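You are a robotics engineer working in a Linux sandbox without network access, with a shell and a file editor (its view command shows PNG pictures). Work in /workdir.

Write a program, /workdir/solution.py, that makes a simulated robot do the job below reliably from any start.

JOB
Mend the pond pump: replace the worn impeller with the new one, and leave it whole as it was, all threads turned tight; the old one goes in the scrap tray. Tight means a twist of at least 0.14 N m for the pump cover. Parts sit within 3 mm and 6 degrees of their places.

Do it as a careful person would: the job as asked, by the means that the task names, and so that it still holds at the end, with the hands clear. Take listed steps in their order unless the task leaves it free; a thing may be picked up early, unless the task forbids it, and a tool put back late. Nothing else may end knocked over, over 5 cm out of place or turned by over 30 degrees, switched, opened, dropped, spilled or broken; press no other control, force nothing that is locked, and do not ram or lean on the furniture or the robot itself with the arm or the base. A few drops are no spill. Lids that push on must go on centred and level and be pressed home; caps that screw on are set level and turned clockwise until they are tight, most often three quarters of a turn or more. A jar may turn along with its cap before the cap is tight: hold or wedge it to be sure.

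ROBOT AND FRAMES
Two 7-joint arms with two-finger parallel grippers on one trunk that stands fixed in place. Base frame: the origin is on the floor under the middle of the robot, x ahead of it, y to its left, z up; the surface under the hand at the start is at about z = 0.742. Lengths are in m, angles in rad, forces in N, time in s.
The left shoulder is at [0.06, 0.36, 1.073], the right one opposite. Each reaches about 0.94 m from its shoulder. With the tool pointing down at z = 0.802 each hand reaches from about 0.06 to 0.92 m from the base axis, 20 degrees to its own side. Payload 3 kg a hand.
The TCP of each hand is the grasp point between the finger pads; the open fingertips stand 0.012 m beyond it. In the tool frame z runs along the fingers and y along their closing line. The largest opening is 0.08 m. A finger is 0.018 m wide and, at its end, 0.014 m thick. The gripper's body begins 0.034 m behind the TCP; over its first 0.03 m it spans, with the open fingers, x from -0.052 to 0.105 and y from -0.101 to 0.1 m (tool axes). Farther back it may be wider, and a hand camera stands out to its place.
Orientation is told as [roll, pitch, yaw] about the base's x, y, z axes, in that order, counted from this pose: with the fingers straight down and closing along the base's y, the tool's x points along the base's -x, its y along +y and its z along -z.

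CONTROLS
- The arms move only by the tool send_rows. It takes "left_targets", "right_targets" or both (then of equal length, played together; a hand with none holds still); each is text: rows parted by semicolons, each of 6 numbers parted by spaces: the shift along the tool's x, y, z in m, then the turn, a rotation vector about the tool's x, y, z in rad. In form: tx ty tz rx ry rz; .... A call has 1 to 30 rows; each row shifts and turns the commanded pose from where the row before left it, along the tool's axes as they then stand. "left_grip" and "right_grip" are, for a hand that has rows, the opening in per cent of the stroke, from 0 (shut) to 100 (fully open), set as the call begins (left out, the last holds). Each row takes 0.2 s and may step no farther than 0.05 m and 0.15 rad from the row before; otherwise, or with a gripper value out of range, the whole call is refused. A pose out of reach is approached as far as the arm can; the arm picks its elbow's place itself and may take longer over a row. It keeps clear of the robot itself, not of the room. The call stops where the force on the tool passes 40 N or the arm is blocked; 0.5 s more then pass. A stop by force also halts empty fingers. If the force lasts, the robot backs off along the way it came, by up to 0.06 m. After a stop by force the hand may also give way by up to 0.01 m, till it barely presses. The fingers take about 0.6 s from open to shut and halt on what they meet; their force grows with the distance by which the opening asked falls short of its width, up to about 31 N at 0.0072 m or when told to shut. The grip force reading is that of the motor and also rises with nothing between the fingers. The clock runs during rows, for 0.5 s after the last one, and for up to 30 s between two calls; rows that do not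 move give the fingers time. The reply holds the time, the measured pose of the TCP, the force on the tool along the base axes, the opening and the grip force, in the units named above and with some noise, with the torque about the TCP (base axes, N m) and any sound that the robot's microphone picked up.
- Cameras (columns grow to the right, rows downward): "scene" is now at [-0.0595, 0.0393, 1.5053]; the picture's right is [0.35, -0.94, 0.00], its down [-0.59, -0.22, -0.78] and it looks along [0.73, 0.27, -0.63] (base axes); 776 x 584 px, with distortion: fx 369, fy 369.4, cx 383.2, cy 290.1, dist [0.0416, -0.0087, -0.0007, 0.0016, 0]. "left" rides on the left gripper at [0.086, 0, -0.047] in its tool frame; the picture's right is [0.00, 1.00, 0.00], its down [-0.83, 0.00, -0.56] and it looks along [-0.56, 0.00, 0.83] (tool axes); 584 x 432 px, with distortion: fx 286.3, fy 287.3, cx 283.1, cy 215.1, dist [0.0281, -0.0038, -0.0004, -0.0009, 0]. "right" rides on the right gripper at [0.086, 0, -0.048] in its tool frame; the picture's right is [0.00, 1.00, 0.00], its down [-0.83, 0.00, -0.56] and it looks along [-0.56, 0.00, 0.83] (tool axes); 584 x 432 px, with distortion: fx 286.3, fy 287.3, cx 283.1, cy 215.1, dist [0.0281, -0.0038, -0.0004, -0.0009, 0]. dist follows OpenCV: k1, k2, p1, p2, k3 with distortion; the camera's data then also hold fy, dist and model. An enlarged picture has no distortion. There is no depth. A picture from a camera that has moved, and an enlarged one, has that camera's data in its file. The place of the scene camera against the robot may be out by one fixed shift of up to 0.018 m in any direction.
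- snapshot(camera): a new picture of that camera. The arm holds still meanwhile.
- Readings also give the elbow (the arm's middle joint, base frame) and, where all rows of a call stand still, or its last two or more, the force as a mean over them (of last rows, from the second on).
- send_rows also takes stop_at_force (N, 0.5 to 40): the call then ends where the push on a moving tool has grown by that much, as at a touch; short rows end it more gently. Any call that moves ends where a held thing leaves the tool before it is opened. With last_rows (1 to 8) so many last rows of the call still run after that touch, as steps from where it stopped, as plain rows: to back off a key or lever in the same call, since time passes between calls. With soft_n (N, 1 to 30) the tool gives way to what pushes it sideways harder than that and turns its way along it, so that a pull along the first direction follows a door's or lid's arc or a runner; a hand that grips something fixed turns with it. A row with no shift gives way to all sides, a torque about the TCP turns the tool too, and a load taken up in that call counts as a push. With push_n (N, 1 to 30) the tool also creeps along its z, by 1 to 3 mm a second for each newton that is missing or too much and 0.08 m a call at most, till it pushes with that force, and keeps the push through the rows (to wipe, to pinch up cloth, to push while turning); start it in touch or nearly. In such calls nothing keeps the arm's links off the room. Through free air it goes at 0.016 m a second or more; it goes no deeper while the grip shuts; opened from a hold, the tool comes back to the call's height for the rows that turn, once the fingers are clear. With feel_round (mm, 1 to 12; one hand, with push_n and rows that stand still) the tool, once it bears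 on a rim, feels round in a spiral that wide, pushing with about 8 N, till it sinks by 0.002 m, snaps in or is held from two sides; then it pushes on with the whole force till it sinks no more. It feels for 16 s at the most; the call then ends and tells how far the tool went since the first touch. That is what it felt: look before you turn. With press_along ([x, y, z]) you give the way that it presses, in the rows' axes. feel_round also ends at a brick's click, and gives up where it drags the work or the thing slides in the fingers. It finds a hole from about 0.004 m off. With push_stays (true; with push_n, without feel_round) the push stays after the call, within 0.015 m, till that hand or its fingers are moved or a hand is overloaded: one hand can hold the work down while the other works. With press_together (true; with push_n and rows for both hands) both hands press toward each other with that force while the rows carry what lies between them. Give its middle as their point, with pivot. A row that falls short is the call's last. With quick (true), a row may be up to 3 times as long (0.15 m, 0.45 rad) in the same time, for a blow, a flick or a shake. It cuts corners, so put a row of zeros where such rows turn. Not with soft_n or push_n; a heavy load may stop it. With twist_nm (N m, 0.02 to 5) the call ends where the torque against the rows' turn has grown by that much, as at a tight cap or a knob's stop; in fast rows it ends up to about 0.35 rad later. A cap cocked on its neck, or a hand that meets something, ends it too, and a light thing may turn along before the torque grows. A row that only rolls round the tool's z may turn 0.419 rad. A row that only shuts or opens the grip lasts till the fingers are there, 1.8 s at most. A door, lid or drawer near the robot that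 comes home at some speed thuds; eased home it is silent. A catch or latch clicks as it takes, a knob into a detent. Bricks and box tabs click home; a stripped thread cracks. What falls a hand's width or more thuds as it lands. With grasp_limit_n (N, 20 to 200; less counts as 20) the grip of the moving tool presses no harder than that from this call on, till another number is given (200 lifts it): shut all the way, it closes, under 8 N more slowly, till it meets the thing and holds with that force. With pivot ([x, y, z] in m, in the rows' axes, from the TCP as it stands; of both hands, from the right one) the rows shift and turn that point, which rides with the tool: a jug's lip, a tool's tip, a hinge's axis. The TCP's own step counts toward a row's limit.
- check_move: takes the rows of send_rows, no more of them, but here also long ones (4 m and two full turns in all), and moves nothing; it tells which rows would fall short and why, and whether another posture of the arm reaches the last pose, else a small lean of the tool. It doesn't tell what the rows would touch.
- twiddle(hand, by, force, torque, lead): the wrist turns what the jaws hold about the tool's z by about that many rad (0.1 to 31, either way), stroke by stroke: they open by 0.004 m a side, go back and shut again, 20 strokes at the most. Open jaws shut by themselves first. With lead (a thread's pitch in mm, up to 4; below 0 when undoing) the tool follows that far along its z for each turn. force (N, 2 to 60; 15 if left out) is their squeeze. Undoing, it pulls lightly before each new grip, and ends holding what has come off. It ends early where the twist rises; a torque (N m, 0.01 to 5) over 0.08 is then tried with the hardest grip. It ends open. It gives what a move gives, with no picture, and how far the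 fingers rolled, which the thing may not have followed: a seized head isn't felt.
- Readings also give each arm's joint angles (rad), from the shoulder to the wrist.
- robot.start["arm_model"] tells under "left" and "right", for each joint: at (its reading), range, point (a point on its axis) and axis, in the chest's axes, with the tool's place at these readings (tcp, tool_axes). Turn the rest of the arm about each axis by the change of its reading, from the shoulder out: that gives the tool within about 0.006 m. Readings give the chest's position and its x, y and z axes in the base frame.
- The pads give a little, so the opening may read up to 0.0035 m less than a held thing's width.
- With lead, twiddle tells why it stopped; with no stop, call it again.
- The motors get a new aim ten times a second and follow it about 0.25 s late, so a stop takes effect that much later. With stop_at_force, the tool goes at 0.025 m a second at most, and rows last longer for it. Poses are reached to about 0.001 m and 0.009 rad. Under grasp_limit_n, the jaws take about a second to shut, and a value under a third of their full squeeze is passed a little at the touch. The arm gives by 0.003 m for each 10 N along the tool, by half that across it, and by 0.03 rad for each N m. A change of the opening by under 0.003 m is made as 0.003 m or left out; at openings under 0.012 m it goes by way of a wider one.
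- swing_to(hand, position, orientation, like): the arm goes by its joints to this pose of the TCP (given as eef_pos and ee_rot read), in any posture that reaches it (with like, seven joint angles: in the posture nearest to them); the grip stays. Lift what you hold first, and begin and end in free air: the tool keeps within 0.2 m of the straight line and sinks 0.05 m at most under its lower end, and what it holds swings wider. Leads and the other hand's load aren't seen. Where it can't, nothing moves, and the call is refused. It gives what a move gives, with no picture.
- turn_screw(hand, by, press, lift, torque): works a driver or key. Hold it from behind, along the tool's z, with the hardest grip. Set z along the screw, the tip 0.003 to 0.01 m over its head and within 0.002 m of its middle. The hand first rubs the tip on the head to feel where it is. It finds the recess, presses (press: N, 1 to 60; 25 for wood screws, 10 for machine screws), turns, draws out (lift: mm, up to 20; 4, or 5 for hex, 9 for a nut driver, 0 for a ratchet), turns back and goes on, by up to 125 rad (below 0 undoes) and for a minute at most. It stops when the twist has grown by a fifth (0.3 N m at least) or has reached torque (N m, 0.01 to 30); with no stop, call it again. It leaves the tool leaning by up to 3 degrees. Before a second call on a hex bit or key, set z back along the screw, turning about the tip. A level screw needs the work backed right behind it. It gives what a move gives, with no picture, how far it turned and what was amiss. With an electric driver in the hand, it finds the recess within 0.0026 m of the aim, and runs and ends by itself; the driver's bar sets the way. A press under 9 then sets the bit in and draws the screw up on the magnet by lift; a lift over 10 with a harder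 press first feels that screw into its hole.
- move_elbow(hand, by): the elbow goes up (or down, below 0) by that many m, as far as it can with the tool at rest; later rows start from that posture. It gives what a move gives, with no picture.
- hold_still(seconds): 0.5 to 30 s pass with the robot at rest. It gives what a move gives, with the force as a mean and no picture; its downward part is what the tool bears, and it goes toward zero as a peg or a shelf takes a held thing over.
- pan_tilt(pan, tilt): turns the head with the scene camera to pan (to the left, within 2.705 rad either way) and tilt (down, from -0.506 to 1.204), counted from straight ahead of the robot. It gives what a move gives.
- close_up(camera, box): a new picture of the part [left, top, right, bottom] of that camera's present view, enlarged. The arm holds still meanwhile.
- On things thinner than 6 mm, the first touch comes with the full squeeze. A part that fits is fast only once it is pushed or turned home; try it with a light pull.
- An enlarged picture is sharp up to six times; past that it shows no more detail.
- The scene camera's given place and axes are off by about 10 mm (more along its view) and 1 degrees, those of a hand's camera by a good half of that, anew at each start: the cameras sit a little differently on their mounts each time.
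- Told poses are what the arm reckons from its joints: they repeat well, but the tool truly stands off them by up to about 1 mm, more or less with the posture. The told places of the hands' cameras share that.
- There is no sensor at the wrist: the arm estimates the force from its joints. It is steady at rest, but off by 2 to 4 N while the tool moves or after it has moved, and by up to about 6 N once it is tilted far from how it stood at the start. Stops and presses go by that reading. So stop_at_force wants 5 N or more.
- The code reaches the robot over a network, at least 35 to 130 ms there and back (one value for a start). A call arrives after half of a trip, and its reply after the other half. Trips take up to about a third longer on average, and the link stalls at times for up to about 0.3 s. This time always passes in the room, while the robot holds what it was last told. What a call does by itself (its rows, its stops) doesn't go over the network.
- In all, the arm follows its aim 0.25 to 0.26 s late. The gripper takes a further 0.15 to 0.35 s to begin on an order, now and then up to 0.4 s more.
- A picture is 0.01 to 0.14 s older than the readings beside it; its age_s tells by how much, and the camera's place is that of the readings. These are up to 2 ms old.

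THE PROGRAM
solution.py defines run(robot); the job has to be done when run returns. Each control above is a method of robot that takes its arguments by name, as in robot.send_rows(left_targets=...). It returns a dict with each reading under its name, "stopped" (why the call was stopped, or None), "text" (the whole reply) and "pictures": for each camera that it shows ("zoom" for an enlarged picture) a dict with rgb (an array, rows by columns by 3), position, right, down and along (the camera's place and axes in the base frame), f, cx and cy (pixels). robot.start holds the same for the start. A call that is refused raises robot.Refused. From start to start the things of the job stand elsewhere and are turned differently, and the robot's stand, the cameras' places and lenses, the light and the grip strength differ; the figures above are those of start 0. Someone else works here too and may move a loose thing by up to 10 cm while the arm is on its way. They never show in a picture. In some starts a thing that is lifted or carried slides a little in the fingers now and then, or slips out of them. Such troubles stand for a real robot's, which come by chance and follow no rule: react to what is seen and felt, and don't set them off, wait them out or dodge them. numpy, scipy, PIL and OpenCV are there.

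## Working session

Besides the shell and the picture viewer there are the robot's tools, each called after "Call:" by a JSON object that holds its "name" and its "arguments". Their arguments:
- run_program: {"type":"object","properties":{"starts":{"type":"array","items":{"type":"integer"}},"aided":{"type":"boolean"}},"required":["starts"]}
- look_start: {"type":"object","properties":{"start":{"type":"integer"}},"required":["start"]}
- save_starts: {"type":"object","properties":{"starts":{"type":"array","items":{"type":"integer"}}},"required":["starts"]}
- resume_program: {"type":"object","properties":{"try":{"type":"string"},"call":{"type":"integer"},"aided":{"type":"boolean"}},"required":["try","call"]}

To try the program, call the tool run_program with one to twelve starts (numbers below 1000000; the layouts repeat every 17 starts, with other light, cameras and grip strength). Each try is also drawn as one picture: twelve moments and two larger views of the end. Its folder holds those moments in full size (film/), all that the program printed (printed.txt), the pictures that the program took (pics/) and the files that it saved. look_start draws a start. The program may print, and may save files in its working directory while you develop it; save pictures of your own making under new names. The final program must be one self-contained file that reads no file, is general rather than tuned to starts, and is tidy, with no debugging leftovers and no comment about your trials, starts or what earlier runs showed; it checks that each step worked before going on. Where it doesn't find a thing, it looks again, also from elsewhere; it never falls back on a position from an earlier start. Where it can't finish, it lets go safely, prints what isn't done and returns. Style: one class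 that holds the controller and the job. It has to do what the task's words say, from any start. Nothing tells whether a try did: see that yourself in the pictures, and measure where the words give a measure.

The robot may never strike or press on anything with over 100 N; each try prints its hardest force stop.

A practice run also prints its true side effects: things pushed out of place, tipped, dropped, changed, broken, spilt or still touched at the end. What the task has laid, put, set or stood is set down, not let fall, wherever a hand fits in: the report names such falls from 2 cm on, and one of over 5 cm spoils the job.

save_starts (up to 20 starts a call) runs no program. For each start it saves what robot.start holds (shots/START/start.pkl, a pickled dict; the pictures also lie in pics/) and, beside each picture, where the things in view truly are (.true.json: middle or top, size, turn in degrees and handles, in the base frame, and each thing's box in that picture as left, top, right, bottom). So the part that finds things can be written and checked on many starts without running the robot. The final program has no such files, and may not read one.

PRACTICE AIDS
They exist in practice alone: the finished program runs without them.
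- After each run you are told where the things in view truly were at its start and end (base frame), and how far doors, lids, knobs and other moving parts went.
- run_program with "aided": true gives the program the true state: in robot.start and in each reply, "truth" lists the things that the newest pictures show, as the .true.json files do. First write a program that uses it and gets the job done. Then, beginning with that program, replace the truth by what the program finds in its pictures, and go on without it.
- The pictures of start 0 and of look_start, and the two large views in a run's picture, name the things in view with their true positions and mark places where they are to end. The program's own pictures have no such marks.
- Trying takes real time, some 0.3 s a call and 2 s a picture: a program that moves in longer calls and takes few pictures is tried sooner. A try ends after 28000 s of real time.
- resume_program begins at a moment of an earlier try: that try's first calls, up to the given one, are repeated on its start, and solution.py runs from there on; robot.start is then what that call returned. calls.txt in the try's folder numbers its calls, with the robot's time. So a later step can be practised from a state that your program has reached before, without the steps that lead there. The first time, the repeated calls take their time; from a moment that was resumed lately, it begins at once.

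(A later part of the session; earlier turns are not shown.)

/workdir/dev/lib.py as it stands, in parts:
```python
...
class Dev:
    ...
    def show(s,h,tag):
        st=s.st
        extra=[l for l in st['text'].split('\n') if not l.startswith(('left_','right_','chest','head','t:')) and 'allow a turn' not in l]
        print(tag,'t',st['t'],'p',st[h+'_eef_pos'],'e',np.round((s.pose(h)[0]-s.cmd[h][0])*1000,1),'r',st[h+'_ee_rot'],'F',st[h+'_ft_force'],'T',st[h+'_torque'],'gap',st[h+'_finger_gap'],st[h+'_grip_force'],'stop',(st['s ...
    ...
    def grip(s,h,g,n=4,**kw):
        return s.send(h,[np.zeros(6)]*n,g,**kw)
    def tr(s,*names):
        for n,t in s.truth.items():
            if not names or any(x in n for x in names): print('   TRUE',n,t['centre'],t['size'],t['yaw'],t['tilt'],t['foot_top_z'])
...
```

```bash
cd /workdir; ls; ls dev; ls runs; ls runs/015_start5 | head -30; cat dev/lib.py; cat dev/e11.py
```

```text
dev
pics
runs
shots
solution.py
start0
e1.py
e10.py
e11.py
e2.py
e3.py
e4.py
e5.py
e6.py
e7.py
e8.py
e9.py
lib.py
mk.sh
mont.py
002_start0
003_start0
004_start2
006_start2
007_start2
008_start2
009_start2
010_start2
011_start2
012_start2
013_start2
014_start2
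015_start4
015_start5
calls.txt
d000.png
d001.png
d002.png
d003.png
d004.png
d005.png
d006.png
d007.png
d008.png
d009.png
d010.png
d011.png
d012.png
d013.png
d014.png
d015.png
d016.png
d017.png
d018.png
d019.png
d020.png
d021.png
d022.png
d023.png
d024.png
d025.png
d026.png
d027.png
d028.png
import numpy as np, cv2, pickle
from scipy.spatial.transform import Rotation as Rot
np.set_printoptions(precision=4,suppress=True)
R0 = np.diag([-1.0, 1.0, -1.0])
Z6=np.zeros(6)
def ori(yaw=0., pitch=0., roll=0.):
    return Rot.from_euler('xyz',[roll,pitch,yaw]).as_matrix() @ R0
class Dev:
    def __init__(s, robot):
        s.r=robot; s.st=dict(robot.start); s.truth={}; s.note(robot.start)
        s.cmd={h:s.pose(h) for h in ('left','right')}
    def note(s, rep):
        s.st.update({k:v for k,v in rep.items()})
        for t in rep.get('truth',[]) or []:
            if 'centre' in t: s.truth[t['name']]=t
        return rep
    def call(s,name,**kw):
        return s.note(getattr(s.r,name)(**kw))
    def pose(s,h):
        return np.array(s.st[h+'_eef_pos']), Rot.from_euler('xyz',s.st[h+'_ee_rot']).as_matrix()@R0
    def sync(s,h): s.cmd[h]=s.pose(h)
    def show(s,h,tag):
        st=s.st
        extra=[l for l in st['text'].split('\n') if not l.startswith(('left_','right_','chest','head','t:')) and 'allow a turn' not in l]
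        print(tag,'t',st['t'],'p',st[h+'_eef_pos'],'e',np.round((s.pose(h)[0]-s.cmd[h][0])*1000,1),'r',st[h+'_ee_rot'],'F',st[h+'_ft_force'],'T',st[h+'_torque'],'gap',st[h+'_finger_gap'],st[h+'_grip_force'],'stop',(st['stopped'] or '')[:70],[e for e in extra if not e.startswith('stopped')])
    def rows(s,p0,Ra,p1,Rb,step,astep):
        rv=Rot.from_matrix(Ra.T@Rb).as_rotvec()
        n=int(max(1,np.ceil(np.linalg.norm(p1-p0)/step),np.ceil(np.linalg.norm(rv)/astep)))
        out=[];R=Ra
        for i in range(n):
            out.append(np.r_[R.T@(p1-p0)/n, rv/n]); R=R@Rot.from_rotvec(rv/n).as_matrix()
        return out
    def send(s,h,rows,grip=None,**kw):
        a={h+'_targets':'; '.join(' '.join('%.6f'%v for v in r) for r in rows)}
        if grip is not None: a[h+'_grip']=grip
        rep=s.call('send_rows',**a,**kw)
        p,R=s.cmd[h]
        for r in rows:
            p=p+R@np.array(r[:3]); R=R@Rot.from_rotvec(r[3:]).as_matrix()
        s.cmd[h]=(p,R)
        if rep['stopped'] or 'out of reach' in rep['text'] or 'push_n' in kw or 'soft_n' in kw: s.sync(h)
        return rep
    def move(s,h,p,R=None,step=0.035,astep=0.12,grip=None,still=0,**kw):
        p0,Ra=s.cmd[h]
        rows=s.rows(p0,Ra,np.array(p,float),Ra if R is None else R,step,astep)+[np.zeros(6)]*still
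        while rows:
            rep=s.send(h,rows[:30],grip,**kw); rows=rows[30:]
            if rep['stopped']: break
        return rep
    def grip(s,h,g,n=4,**kw):
        return s.send(h,[np.zeros(6)]*n,g,**kw)
    def tr(s,*names):
        for n,t in s.truth.items():
            if not names or any(x in n for x in names): print('   TRUE',n,t['centre'],t['size'],t['yaw'],t['tilt'],t['foot_top_z'])
    def zoom_at(s,cam,pt,rad):
        c=s.call('snapshot',camera=cam)['pictures'][cam]
        d=np.array(pt)-c['position']; z=d@c['along']
        u=c['cx']+c['f']*d@c['right']/z; v=c['cy']+c['f']*d@c['down']/z; r=c['f']*rad/z
        H,W=c['rgb'].shape[:2]
        return s.call('close_up',camera=cam,box=[int(max(0,u-r*1.33)),int(max(0,v-r)),int(min(W,u+r*1.33)),int(min(H,v+r))])
def go(d,h,p,R=None,**kw):
    d.move(h,p,R,still=2,**kw)
    for i in range(2):
        tp,tR=np.array(p,float),d.cmd[h][1] if R is None else R
        mp,mR=d.pose(h)
        if np.linalg.norm(mp-tp)<0.0004 and Rot.from_matrix(mR.T@tR).magnitude()<0.005: break
        d.sync(h); d.move(h,tp,tR,still=2)
    d.cmd[h]=(tp,tR)
import json
from PIL import Image
TZ=0.742
PT={'strainer cage':(0.035,0.081,100,0,200),'filter ring':(0.017,0.108,85,56,20),'pump cover':(0.019,0.081,85,0,200),'worn impeller':(0.051,0.049,65,0,20),'new impeller':(0.051,0.049,65,0,20)}
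class Lost(Exception): pass
def run(robot):
    d=Dev(robot); log=[]
    P=np.round(np.array(d.truth['strainer cage']['centre'][:2]),3)
    SH={'left':np.array([0.06,0.36]),'right':np.array([0.06,-0.36])}
    h=min(SH,key=lambda k:np.linalg.norm(P-SH[k])+(0.001 if k=='left' else 0)); o='left' if h=='right' else 'right'
    mount={}
    for k in SH:
        c=robot.start['pictures'][k]; p,R=d.pose(k)
        mount[k]=(R.T@(c['position']-p),R.T@np.array([c['right'],c['down'],c['along']]).T)
    def mv(h,p,R=None,**kw):
        d.sync(h); kw.setdefault('still',1); rep=d.move(h,p,R,**kw)
        if rep['stopped'] and 'as much as was asked' not in rep['stopped'] or 'heard' in rep['text'] or 'reach' in rep['text']: d.show(h,'!! move'); print('     ',rep['stopped'])
        if rep['stopped'] and 'as much as was asked' not in rep['stopped']: raise Lost()
        return rep
    def fine(h,p,R,**kw):
        mv(h,p,R,**kw)
        if np.linalg.norm(d.pose(h)[0]-p)>0.0005: mv(h,p,R)
    def pic(cam,pt,rad,tag):
        if cam=='scene':
            c=d.call('snapshot',camera='scene')['pictures']['scene'] if 'sc' not in mount else mount['sc']; mount['sc']=c
            cp,cR=c['position'],np.array([c['right'],c['down'],c['along']]).T
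        else:
            c=robot.start['pictures'][cam]; p,R=d.pose(cam); cp,cR=p+R@mount[cam][0],R@mount[cam][1]
        q=cR.T@(np.array(pt)-cp); H,W=c['rgb'].shape[:2]
        u,v,r=c['cx']+c['f']*q[0]/q[2],c['cy']+c['f']*q[1]/q[2],min(c['f']*rad/q[2],H/2)
        a=min(r*W/H,W/2); u=np.clip(u,a,W-a); v=np.clip(v,r,H-r)
        rep=d.call('close_up',camera=cam,box=[int(u-a),int(v-r),int(u+a),int(v+r)])
        z=list(rep['pictures'].values())[0]; n=len(log)
        Image.fromarray(z['rgb']).save('d%03d.png'%n)
        log.append(dict(n=n,tag=tag,cam=cam,pic={k:(np.array(v).tolist() if k!='model' else v) for k,v in z.items() if k!='rgb'},truth=rep.get('truth'),known=dict(d.truth),
            st={k:d.st[k] for k in d.st if k.startswith(('left_','right_'))}))
        json.dump(log,open('log.json','w'))
    def rel(name,tag):
        t=d.truth[name]; p,R=d.pose(h)
        print('  ',tag,name,'t',d.st['t'],'true',t['centre'],'tilt',t['tilt'],'in tool mm',np.round(R.T@(np.array(t['centre'])-p)*1000,1),'gap',d.st[h+'_finger_gap'],d.st[h+'_grip_force'])
    for k in SH: mv(k,[0.42,SH[k][1]*1.15,1.12],ori())
    d.call('pan_tilt',pan=float(np.arctan2(P[1],P[0]+0.06)),tilt=0.8)
    pic('scene',[P[0],P[1],TZ],0.42,'survey')
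    top=np.r_[P,0.879]
    for k in (o,h):
        v=P-SH[k]; hd=np.arctan2(v[1],v[0]); B=SH[k]+v*min(1,0.785/np.linalg.norm(v))
        for yaw,z,side in ((0,0.98,0),(-1.6,0.96,0.0),(-1.6,0.905,0),(0,0.905,0),(1.6,0.905,0),(1.6,0.96,0)):
            mv(k,np.r_[B,z],ori(hd+yaw),still=2); pic(k,top-[0,0,0.03],0.075,'calib')
        mv(k,np.r_[B,0.96],ori(0))
        if k==o: mv(k,[0.42,SH[k][1]*1.15,1.12],ori())
    others=[np.array(d.truth[n]['centre'][:2]) for n in ('new impeller','spares holder','scrap tray')]+[P,P+[0.06,0]]
    def spot():
        c=[np.array([x,y]) for x in np.arange(max(0.33,P[0]-0.32),P[0],0.02) for y in np.arange(P[1]-0.4,P[1]+0.4,0.02) if np.linalg.norm(np.array([x,y])-SH[h])<0.76]
        b=max(c,key=lambda q:min(0.16,min(np.linalg.norm(q-w) for w in others))-0.05*np.linalg.norm(q-P)); others.append(b); return b
    def pick(name,xy,z0):
        g,_,op,cl,lim=PT[name]
        for i in range(3):
            mv(h,np.r_[d.pose(h)[0][:2],0.94],grip=op); mv(h,np.r_[xy,0.94],ori()); mv(h,np.r_[xy,z0+0.085+(g>0.04)*0.02])
            pic(h,np.r_[xy,z0+0.02],0.16 if z0<0.75 else 0.06,'hover '+name)
            t=d.truth[name]; n=np.array(t['centre'][:2])
            if z0>0.75 or np.linalg.norm(n-xy)<0.01: break
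            print('!! moved',name,xy,t); xy=n
        if t['tilt']>10: print('lying',t); raise Lost()
        if z0<0.75: xy=n; pic(h,np.r_[xy,z0+0.025],0.055,'close '+name)
        fine(h,np.r_[xy,z0+g],ori(),step=0.015); pic(h,np.r_[xy,z0+0.025],0.05,'around '+name); rel(name,'around')
        d.grip(h,cl,grasp_limit_n=lim)
    def lift(name,z,step=0.01):
        mv(h,np.r_[d.pose(h)[0][:2],z],step=step); held(name,'lifted')
    def held(name,tag):
        pic(h,d.pose(h)[0]-[0,0,PT[name][0]*0.4],0.055,tag+' '+name); rel(name,tag)
    def put(name,xy):
        g=PT[name][0]; mv(h,np.r_[xy,d.pose(h)[0][2]],ori()); mv(h,np.r_[xy,TZ+g+0.02],step=0.025); held(name,'carried')
        mv(h,np.r_[xy,TZ+g-(0.001 if 'ring' in name else 0.006)],step=0.004,stop_at_force=6); d.grip(h,PT[name][2]); mv(h,np.r_[xy,0.86],step=0.025)
    where={'new impeller':others[0]}
    try:
        for name in ('strainer cage','filter ring','pump cover','worn impeller'):
            g,seat=PT[name][:2]; pick(name,P,TZ+seat)
            if 'cage' in name:
                d.sync(h); d.move(h,d.pose(h)[0]+[0,0,0.016],step=0.002); d.show(h,'pulled')
            if 'cover' in name:
                d.call('twiddle',hand=h,by=-14,force=30,lead=-2.0); d.show(h,'undone')
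                yw=d.st[h+'_joint angles'][6]; lift(name,0.90)
                sg=1 if h=='right' else -1
                d.sync(h); n=int(abs(yw)/0.3)+1; d.send(h,[[0,0,0,0,0,-sg*yw/n]]*n)
            else: lift(name,0.93 if 'cage' in name else 0.91)
            where[name]=spot(); put(name,where[name])
        for name in ('new impeller','pump cover','filter ring','strainer cage'):
            g,seat=PT[name][:2]; pick(name,where[name],TZ); lift(name,0.94 if 'cage' in name else 0.91,0.02)
            z=TZ+seat+g; up={'new':0.045,'pum':0.03,'fil':0.028,'str':0.06}[name[:3]]
            mv(h,np.r_[P,d.pose(h)[0][2]]); fine(h,np.r_[P,z+up],ori(),step=0.015); held(name,'over')
            e=np.array(d.truth[name]['centre'][:2])-P
            if np.linalg.norm(e)>0.0015: fine(h,np.r_[P-e,z+up],ori())
            mv(h,np.r_[d.pose(h)[0][:2],z-(0.001 if 'ring' in name else 0.006)],step=0.004,stop_at_force=12); d.show(h,'inserted')
            if 'cage' in name:
                d.send(h,[Z6]*10,push_n=29); d.show(h,'push'); d.send(h,[[0,0,-0.002,0,0,0]]*4+[Z6]*2); d.show(h,'unload')
            held(name,'inserted'); d.grip(h,PT[name][2])
            if 'cover' in name:
                fine(h,np.r_[P,z+0.003],ori()); d.call('twiddle',hand=h,by=14,force=20,lead=2.0,torque=0.3); d.show(h,'tight')
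                mv(h,np.r_[P,0.90],step=0.02); yw=d.st[h+'_joint angles'][6]; sg=1 if h=='right' else -1
                d.sync(h); n=int(abs(yw)/0.3)+1; d.send(h,[[0,0,0,0,0,-sg*yw/n]]*n)
            mv(h,np.r_[P,0.92],ori(),step=0.02); pic(h,np.r_[P,TZ+seat+0.025],0.06,'seated '+name); rel(name,'seated')
    except Lost:
        print('LOST',name); d.show(h,'at'); d.call('hold_still',seconds=2); d.show(h,'after')
        pic(h,d.pose(h)[0]*[1,1,0]+[0,0,TZ],0.3,'lost '+name); d.tr(name)
    d.grip(h,100); mv(h,np.r_[d.pose(h)[0][:2],0.97]); mv(h,[0.42,SH[h][1]*1.15,1.12],ori())
    pic('scene',[P[0],P[1],TZ],0.42,'end'); d.tr(name)
```

```bash
cd /workdir; cat runs/015_start4/printed.txt | cut -c1-330; echo ------; cat runs/015_start5/printed.txt | cut -c1-330; ls runs/015_start5 | tail -8
```

```text
   around strainer cage t 62.2 true [0.72, 0.0, 0.851] tilt 0 in tool mm [ 0.  -0.1  7.3] gap 0.08 0.1
pulled t 66.8 p [0.7198, 0.0008, 0.8749] e [-0.4  1.2  0.5] r [-0.002, -0.004, 0.0] F [-0.6, -0.1, -1.5] T [-0.01, -0.01, -0.05] gap 0.0558 38.8 stop  ['heard: pop']
   lifted strainer cage t 68.8 true [0.719, 0.001, 0.922] tilt 0 in tool mm [0.4 0.5 7.4] gap 0.0559 38.0
   carried strainer cage t 73.1 true [0.559, 0.081, 0.79] tilt 0 in tool mm [0.  0.5 7.3] gap 0.0559 38.0
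   around filter ring t 86.2 true [0.72, 0.0, 0.862] tilt 0 in tool mm [-0.1 -0.2  5. ] gap 0.0679 0.1
   lifted filter ring t 91.4 true [0.72, 0.0, 0.904] tilt 0 in tool mm [-0.3  0.7  5.8] gap 0.0451 1.7
   carried filter ring t 96.0 true [0.461, -0.059, 0.772] tilt 0 in tool mm [-0.7  0.6  6.9] gap 0.0451 1.5
   around pump cover t 108.9 true [0.72, 0.0, 0.847] tilt 0 in tool mm [ 0.2  0.2 -5.3] gap 0.0679 0.1
undone t 149.0 p [0.7198, -0.0008, 0.8513] e [-0.2 -0.8  9.3] r [0.002, 0.002, -2.096] F [-0.2, 0.7, -2.5] T [-0.1, 0.0, 0.13] gap 0.0475 30.5 stop it has come off its thread and is still held ['fingers rolled: -10.472', 'strokes: 4']
   lifted pump cover t 150.8 true [0.72, 0.0, 0.904] tilt 0 in tool mm [ 0.6  0.  -3.8] gap 0.0475 31.0
   carried pump cover t 158.6 true [0.401, 0.1, 0.785] tilt 0 in tool mm [-0.4  0.2 -4.3] gap 0.0475 29.6
   around worn impeller t 172.5 true [0.72, 0.0, 0.818] tilt 0 in tool mm [ 0.3  0.5 24.3] gap 0.0516 0.0
   lifted worn impeller t 177.5 true [0.72, 0.0, 0.886] tilt 0 in tool mm [ 0.1  0.3 24.5] gap 0.0303 18.4
   carried worn impeller t 182.2 true [0.48, -0.24, 0.788] tilt 0 in tool mm [-0.1  0.2 25.4] gap 0.0303 18.3
   around new impeller t 195.8 true [0.619, -0.073, 0.769] tilt 0 in tool mm [ 0.1  0.7 23.6] gap 0.0524 0.0
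   lifted new impeller t 200.7 true [0.618, -0.073, 0.886] tilt 0 in tool mm [ 0.5  0.2 24.2] gap 0.0303 18.3
   over new impeller t 203.8 true [0.72, 0.001, 0.863] tilt 0 in tool mm [ 0.2  0.9 24.2] gap 0.0303 18.2
inserted t 207.7 p [0.7208, 0.0003, 0.8416] e [0. 0. 0.] r [0.002, 0.0, 0.0] F [-0.6, 0.5, -0.7] T [-0.08, 0.08, 0.11] gap 0.0303 18.1 stop stopped in row 14 (right hand): the force on the tool changed by as mu []
   inserted new impeller t 207.7 true [0.72, 0.001, 0.818] tilt 0 in tool mm [ 0.8  0.7 23.6] gap 0.0303 18.1
   seated new impeller t 211.3 true [0.72, 0.001, 0.818] tilt 0 in tool mm [  0.2   0.7 102.2] gap 0.0524 0.1
   around pump cover t 220.3 true [0.401, 0.1, 0.765] tilt 0 in tool mm [-0.1 -0.8 -4.2] gap 0.0683 0.2
   lifted pump cover t 224.8 true [0.4, 0.1, 0.916] tilt 0 in tool mm [ 0.7 -0.1 -5.3] gap 0.0469 37.9
   over pump cover t 230.2 true [0.72, 0.0, 0.877] tilt 0 in tool mm [ 0.2  0.  -5. ] gap 0.0466 36.8
inserted t 233.0 p [0.7202, -0.0005, 0.8444] e [0. 0. 0.] r [0.0, 0.0, 0.009] F [-0.7, 0.8, -0.6] T [-0.19, 0.13, 0.09] gap 0.0466 36.4 stop stopped in row 10 (right hand): the force on the tool changed by as mu []
   inserted pump cover t 233.0 true [0.72, 0.0, 0.85] tilt 0 in tool mm [ 0.2  0.5 -5.6] gap 0.0466 36.4
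tight t 289.0 p [0.72, -0.0001, 0.8412] e [ 0.  -0.1 -3.8] r [-0.005, 0.005, 0.819] F [-0.5, -0.2, -0.5] T [0.0, 0.07, 0.09] gap 0.0708 0.2 stop the twist at the wrist rose to the torque asked for ['fingers rolled: 9.076', 'strokes: 5']
   seated pump cover t 293.0 true [0.72, 0.0, 0.847] tilt 0 in tool mm [ 0.4  0.4 72.7] gap 0.0708 0.0
   around filter ring t 301.1 true [0.461, -0.06, 0.754] tilt 0 in tool mm [ 0.  -0.2  5.3] gap 0.0678 0.0
!! move t 305.0 p [0.461, -0.0598, 0.7684] e [0. 0. 0.] r [0.002, -0.002, 0.002] F [-1.2, 0.6, -2.1] T [-0.05, 0.02, 0.01] gap 0.0451 1.3 stop stopped in row 1 (right hand): the held thing left the tool; the comma []
      stopped in row 1 (right hand): the held thing left the tool; the commanded pose is now the measured one
LOST filter ring
at t 305.0 p [0.461, -0.0598, 0.7684] e [0. 0. 0.] r [0.002, -0.002, 0.002] F [-1.2, 0.6, -2.1] T [-0.05, 0.02, 0.01] gap 0.0451 1.3 stop stopped in row 1 (right hand): the held thing left the tool; the comma []
after t 307.6 p [0.461, -0.0598, 0.7684] e [0. 0. 0.] r [0.0, 0.0, 0.0] F [-1.2, 0.5, -2.0] T [-0.04, 0.02, 0.02] gap 0.0451 1.0 stop  []
   TRUE filter ring [0.461, -0.059, 0.754] [0.047, 0.047, 0.024] -91.0 0 [0.742, 0.766]
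   TRUE filter ring [0.461, -0.059, 0.754] [0.047, 0.047, 0.024] -91.0 0 [0.742, 0.766]
------
   around strainer cage t 64.0 true [0.67, -0.15, 0.851] tilt 0 in tool mm [-0.1  0.5  7.5] gap 0.08 0.0
pulled t 68.5 p [0.6705, -0.1497, 0.8739] e [ 0.6  0.4 -0.6] r [0.002, 0.0, -0.005] F [0.1, -0.5, 0.4] T [0.01, -0.08, -0.19] gap 0.0558 35.6 stop  ['heard: pop']
   lifted strainer cage t 70.5 true [0.67, -0.151, 0.923] tilt 0 in tool mm [ 0.3 -0.8  7.4] gap 0.056 36.4
   carried strainer cage t 74.6 true [0.51, -0.15, 0.789] tilt 0 in tool mm [-0.6 -0.1  7.2] gap 0.056 35.8
   around filter ring t 87.8 true [0.67, -0.15, 0.862] tilt 0 in tool mm [-0.1  0.4  5.4] gap 0.068 0.1
   lifted filter ring t 92.9 true [0.669, -0.151, 0.905] tilt 0 in tool mm [ 0.2 -0.5  5.3] gap 0.0464 9.3
   carried filter ring t 97.2 true [0.551, 0.01, 0.773] tilt 0 in tool mm [ 0.1 -0.   5.9] gap 0.0464 10.3
   around pump cover t 109.9 true [0.67, -0.15, 0.847] tilt 0 in tool mm [ 0.2  0.  -4.8] gap 0.0684 0.1
undone t 149.9 p [0.6697, -0.1496, 0.851] e [-0.3  0.4  9. ] r [-0.002, 0.0, -2.093] F [-0.3, -0.4, -0.3] T [0.07, -0.03, -0.12] gap 0.0472 26.9 stop it has come off its thread and is still held ['fingers rolled: -10.472', 'strokes: 4']
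   lifted pump cover t 151.7 true [0.67, -0.15, 0.904] tilt 0 in tool mm [-0.4  0.2 -3.5] gap 0.047 35.8
   carried pump cover t 159.6 true [0.391, -0.269, 0.785] tilt 0 in tool mm [-0.2  0.5 -4.1] gap 0.047 35.3
   around worn impeller t 173.6 true [0.67, -0.15, 0.818] tilt 0 in tool mm [ 0.1 -0.6 24. ] gap 0.052 0.0
   lifted worn impeller t 178.7 true [0.67, -0.15, 0.885] tilt 1 in tool mm [ 0.3 -0.3 24.8] gap 0.0304 17.2
   carried worn impeller t 183.3 true [0.39, -0.031, 0.789] tilt 0 in tool mm [-0.5 -0.5 24.3] gap 0.0304 17.2
   around new impeller t 198.2 true [0.538, -0.364, 0.769] tilt 0 in tool mm [ 0.1  0.1 24.2] gap 0.0522 0.0
   lifted new impeller t 203.1 true [0.539, -0.365, 0.885] tilt 0 in tool mm [-0.7 -0.6 24.9] gap 0.03 17.3
   over new impeller t 208.2 true [0.671, -0.15, 0.863] tilt 0 in tool mm [-0.5 -0.6 24.5] gap 0.03 17.2
inserted t 211.9 p [0.6702, -0.1495, 0.8425] e [0. 0. 0.] r [0.003, 0.0, -0.006] F [-1.3, -1.3, 1.1] T [0.1, -0.11, 0.05] gap 0.03 17.1 stop stopped in row 14 (right hand): the force on the tool changed by as mu []
   inserted new impeller t 211.9 true [0.67, -0.15, 0.818] tilt 1 in tool mm [ 0.2 -0.6 24.5] gap 0.03 17.1
   seated new impeller t 215.4 true [0.67, -0.15, 0.818] tilt 0 in tool mm [  0.1   0.2 101.5] gap 0.052 0.1
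   around pump cover t 224.9 true [0.39, -0.27, 0.765] tilt 0 in tool mm [-0.6  0.7 -4.5] gap 0.068 0.0
   lifted pump cover t 228.8 true [0.39, -0.271, 0.765] tilt 0 in tool mm [  0.    0.5 145.4] gap 0.047 0.2
   over pump cover t 233.2 true [0.39, -0.271, 0.765] tilt 0 in tool mm [ 281.1 -120.4  105.7] gap 0.047 0.0
!! move t 235.2 p [0.8182, -0.086, 0.8721] e [0. 0. 0.] r [0.0, 0.002, -0.003] F [-1.2, 0.2, 1.2] T [-0.08, -0.33, -0.11] gap 0.047 0.0 stop  ['right hand out of reach, approached as far as the arm can: row 5 (row 5: the arm is stretched; short by 0.007 m and 0.0 rad)', 'stops so far: 1, the hardest at 40 N']
      None
!! move t 236.0 p [0.8185, -0.0864, 0.8719] e [0. 0. 0.] r [0.0, 0.0, -0.003] F [-1.2, 0.1, 1.3] T [-0.05, -0.23, -0.11] gap 0.047 0.1 stop  ['right hand out of reach, approached as far as the arm can: row 1 (row 1: the arm is stretched; short by 0.029 m and 0.0 rad)', 'stops so far: 1, the hardest at 40 N']
      None
inserted t 238.7 p [0.8188, -0.0866, 0.8362] e [ 0.3 -0.2  0.2] r [0.0, 0.0, -0.003] F [-0.2, 0.9, 1.7] T [-0.11, -0.19, -0.01] gap 0.047 0.0 stop  ['stops so far: 1, the hardest at 40 N']
   inserted pump cover t 238.7 true [0.39, -0.271, 0.765] tilt 0 in tool mm [ 428.2 -185.7   71.2] gap 0.047 0.0
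tight t 299.4 p [0.6698, -0.1502, 0.8445] e [-0.2 -0.2 -0.5] r [-0.012, 0.0, -1.435] F [0.3, -0.1, 0.5] T [-0.03, 0.04, 0.04] gap 0.0468 0.1 stop  ['stops so far: 1, the hardest at 40 N', 'fingers rolled: 13.998', 'strokes: 6']
   seated pump cover t 304.0 true [0.39, -0.271, 0.765] tilt 0 in tool mm [ 278.4 -123.7  155.1] gap 0.0468 0.0
   around filter ring t 312.3 true [0.55, 0.01, 0.754] tilt 0 in tool mm [-0.3 -0.9  4.8] gap 0.068 0.0
   lifted filter ring t 317.4 true [0.55, 0.011, 0.904] tilt 0 in tool mm [0.  0.3 6.4] gap 0.0452 1.9
   over filter ring t 321.0 true [0.671, -0.15, 0.889] tilt 1 in tool mm [-0.7 -0.2  6.3] gap 0.0452 1.5
inserted t 323.7 p [0.6705, -0.1495, 0.8657] e [ 0.2  0.3 -0.3] r [0.004, 0.003, 0.004] F [-2.1, 1.4, 0.1] T [-0.08, -0.24, 0.11] gap 0.0452 2.3 stop  ['stops so far: 1, the hardest at 40 N']
   inserted filter ring t 323.7 true [0.671, -0.15, 0.859] tilt 1 in tool mm [-0.5 -0.5  6.7] gap 0.0452 2.3
   seated filter ring t 327.2 true [0.67, -0.15, 0.856] tilt 0 in tool mm [-0.4 -0.5 64.3] gap 0.068 0.0
   around strainer cage t 335.9 true [0.51, -0.15, 0.77] tilt 0 in tool mm [0.2 0.6 6.3] gap 0.08 0.1
   lifted strainer cage t 340.8 true [0.51, -0.149, 0.934] tilt 0 in tool mm [0.6 0.4 6. ] gap 0.056 36.0
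   over strainer cage t 345.1 true [0.67, -0.15, 0.912] tilt 0 in tool mm [-0.3  0.1  6.1] gap 0.056 36.1
inserted t 349.8 p [0.6704, -0.1499, 0.8583] e [0. 0. 0.] r [-0.002, -0.005, 0.002] F [-0.9, 0.0, 1.6] T [-0.05, -0.16, -0.02] gap 0.056 35.7 stop stopped in row 18 (right hand): the force on the tool changed by as mu ['stops so far: 1, the hardest at 40 N']
push t 352.4 p [0.6702, -0.15, 0.8567] e [0. 0. 0.] r [0.0, -0.015, 0.0] F [-15.0, -4.4, 28.3] T [-0.14, 0.12, -0.02] gap 0.056 36.2 stop  ['heard: snap', 'stops so far: 1, the hardest at 40 N']
unload t 354.2 p [0.6702, -0.15, 0.8567] e [ 0.1  0.  -8. ] r [0.0, -0.012, 0.0] F [-7.4, -1.8, 12.8] T [-0.05, -0.06, -0.09] gap 0.056 35.8 stop  ['stops so far: 1, the hardest at 40 N']
   inserted strainer cage t 354.2 true [0.67, -0.15, 0.851] tilt 0 in tool mm [0.3 0.  5.7] gap 0.056 35.8
   seated strainer cage t 358.3 true [0.67, -0.15, 0.851] tilt 0 in tool mm [ 0.6  0.3 62.8] gap 0.08 0.2
   TRUE strainer cage [0.67, -0.15, 0.851] [0.056, 0.056, 0.056] -90.0 0 [0.823, 0.879]
d056.png
d057.png
film
film.png
log.json
pics
printed.txt
solution.py
```

```bash
cd /workdir; python3 -c "
import json
for r in ('015_start4','015_start5'):
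    L=json.load(open(f'runs/{r}/log.json'))
    print(r,[(l['n'],l['tag']) for l in L])
"; tail -30 runs/015_start5/calls.txt | cut -c1-250
```

```text
015_start4 [(0, 'survey'), (1, 'calib'), (2, 'calib'), (3, 'calib'), (4, 'calib'), (5, 'calib'), (6, 'calib'), (7, 'calib'), (8, 'calib'), (9, 'calib'), (10, 'calib'), (11, 'calib'), (12, 'calib'), (13, 'hover strainer cage'), (14, 'around strainer cage'), (15, 'lifted strainer cage'), (16, 'carried strainer cage'), (17, 'hover filter ring'), (18, 'around filter ring'), (19, 'lifted filter ring'), (20, 'carried filter ring'), (21, 'hover pump cover'), (22, 'around pump cover'), (23, 'lifted pump cover'), (24, 'carried pump cover'), (25, 'hover worn impeller'), (26, 'around worn impeller'), (27, 'lifted worn impeller'), (28, 'carried worn impeller'), (29, 'hover new impeller'), (30, 'close new impeller'), (31, 'around new impeller'), (32, 'lifted new impeller'), (33, 'over new impeller'), (34, 'inserted new impeller'), (35, 'seated new impeller'), (36, 'hover pump cover'), (37, 'close pump cover'), (38, 'around pump cover'), (39, 'lifted pump cover'), (40, 'over pump cover'), (41, 'inserted pump cover'), (42, 'seated pump cover'), (43, 'hover filter ring'), (44, 'close filter ring'), (45, 'around filter ring'), (46, 'lost filter ring'), (47, 'end')]
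015_start5 [(0, 'survey'), (1, 'calib'), (2, 'calib'), (3, 'calib'), (4, 'calib'), (5, 'calib'), (6, 'calib'), (7, 'calib'), (8, 'calib'), (9, 'calib'), (10, 'calib'), (11, 'calib'), (12, 'calib'), (13, 'hover strainer cage'), (14, 'around strainer cage'), (15, 'lifted strainer cage'), (16, 'carried strainer cage'), (17, 'hover filter ring'), (18, 'around filter ring'), (19, 'lifted filter ring'), (20, 'carried filter ring'), (21, 'hover pump cover'), (22, 'around pump cover'), (23, 'lifted pump cover'), (24, 'carried pump cover'), (25, 'hover worn impeller'), (26, 'around worn impeller'), (27, 'lifted worn impeller'), (28, 'carried worn impeller'), (29, 'hover new impeller'), (30, 'close new impeller'), (31, 'around new impeller'), (32, 'lifted new impeller'), (33, 'over new impeller'), (34, 'inserted new impeller'), (35, 'seated new impeller'), (36, 'hover pump cover'), (37, 'close pump cover'), (38, 'around pump cover'), (39, 'lifted pump cover'), (40, 'over pump cover'), (41, 'inserted pump cover'), (42, 'seated pump cover'), (43, 'hover filter ring'), (44, 'close filter ring'), (45, 'around filter ring'), (46, 'lifted filter ring'), (47, 'over filter ring'), (48, 'inserted filter ring'), (49, 'seated filter ring'), (50, 'hover strainer cage'), (51, 'close strainer cage'), (52, 'around strainer cage'), (53, 'lifted strainer cage'), (54, 'over strainer cage'), (55, 'inserted strainer cage'), (56, 'seated strainer cage'), (57, 'end')]
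160 323.8 s close_up
161 325.8 s send_rows
162 327.2 s send_rows
163 327.4 s close_up
164 329.0 s send_rows
165 330.9 s send_rows
166 332.5 s send_rows
167 332.6 s close_up
168 332.9 s close_up
169 334.8 s send_rows
170 335.9 s send_rows
171 336.0 s close_up
172 338.2 s send_rows
173 340.8 s send_rows
174 340.9 s close_up
175 342.9 s send_rows
176 344.1 s send_rows
177 345.1 s send_rows
178 345.3 s close_up
179 349.8 s send_rows
180 352.4 s send_rows
181 354.2 s send_rows
182 354.3 s close_up
183 356.7 s send_rows
184 358.3 s send_rows
185 358.4 s close_up
186 360.0 s send_rows
187 361.3 s send_rows
188 364.6 s send_rows
189 364.8 s close_up
```

```bash
cd /workdir; cat dev/mont.py; python3 dev/mont.py /tmp/m1.png 4 440 runs/015_start5/d0{36,37,38,39,30,31,32,33,44,45,46,47}.png; grep -n "22[0-9]\.[0-9] s" runs/015_start5/calls.txt
```

```text
import sys
from PIL import Image, ImageDraw
out=sys.argv[1]; cols=int(sys.argv[2]); w=int(sys.argv[3]); fs=sys.argv[4:]
h=int(w*0.75)
W=Image.new('RGB',(w*cols,h*((len(fs)+cols-1)//cols)))
for i,f in enumerate(fs):
    im=Image.open(f).convert('RGB'); k=min(w/im.width,h/im.height); im=im.resize((int(im.width*k),int(im.height*k)),Image.LANCZOS)
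    ImageDraw.Draw(im).text((3,3),'/'.join(f.split('/')[-3::2]),fill='yellow')
    W.paste(im,((i%cols)*w,(i//cols)*h))
W.save(out)
121:121 221.5 s send_rows
122:122 221.6 s close_up
123:123 221.9 s close_up
124:124 223.9 s send_rows
125:125 224.9 s send_rows
126:126 225.0 s close_up
127:127 226.4 s send_rows
128:128 228.8 s send_rows
129:129 228.9 s close_up
```

View /tmp/m1.png

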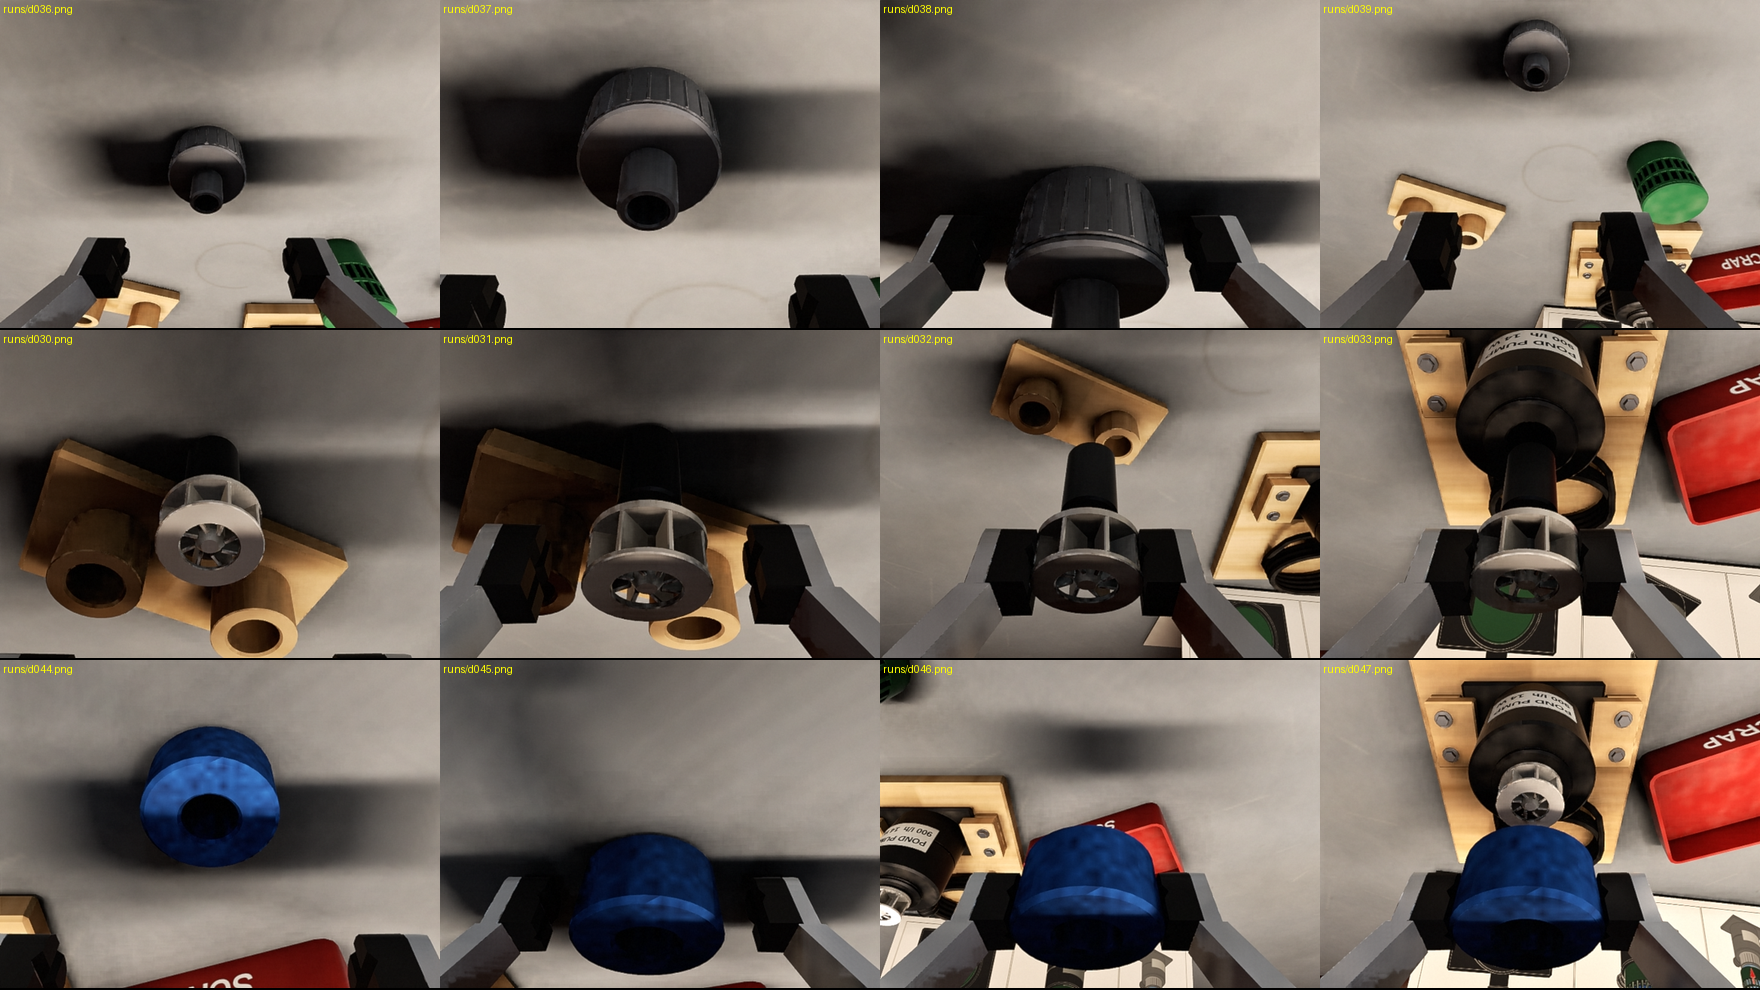

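```bash
cd /workdir; cat > dev/e12.py <<'EOF'
def run(robot):
    d=Dev(robot); h='right'
    d.show(h,'start')
    rep=d.grip(h,0,grasp_limit_n=200); d.show(h,'grip'); print(rep['text'])
    rep=d.grip(h,None); d.show(h,'wait')
    rep=d.grip(h,0); d.show(h,'grip again')
    d.tr('cover')
EOF
bash dev/mk.sh dev/e12.py; cat dev/mk.sh
```

```text
#!/bin/bash
cat /workdir/dev/lib.py "$1" > /workdir/solution.py
```

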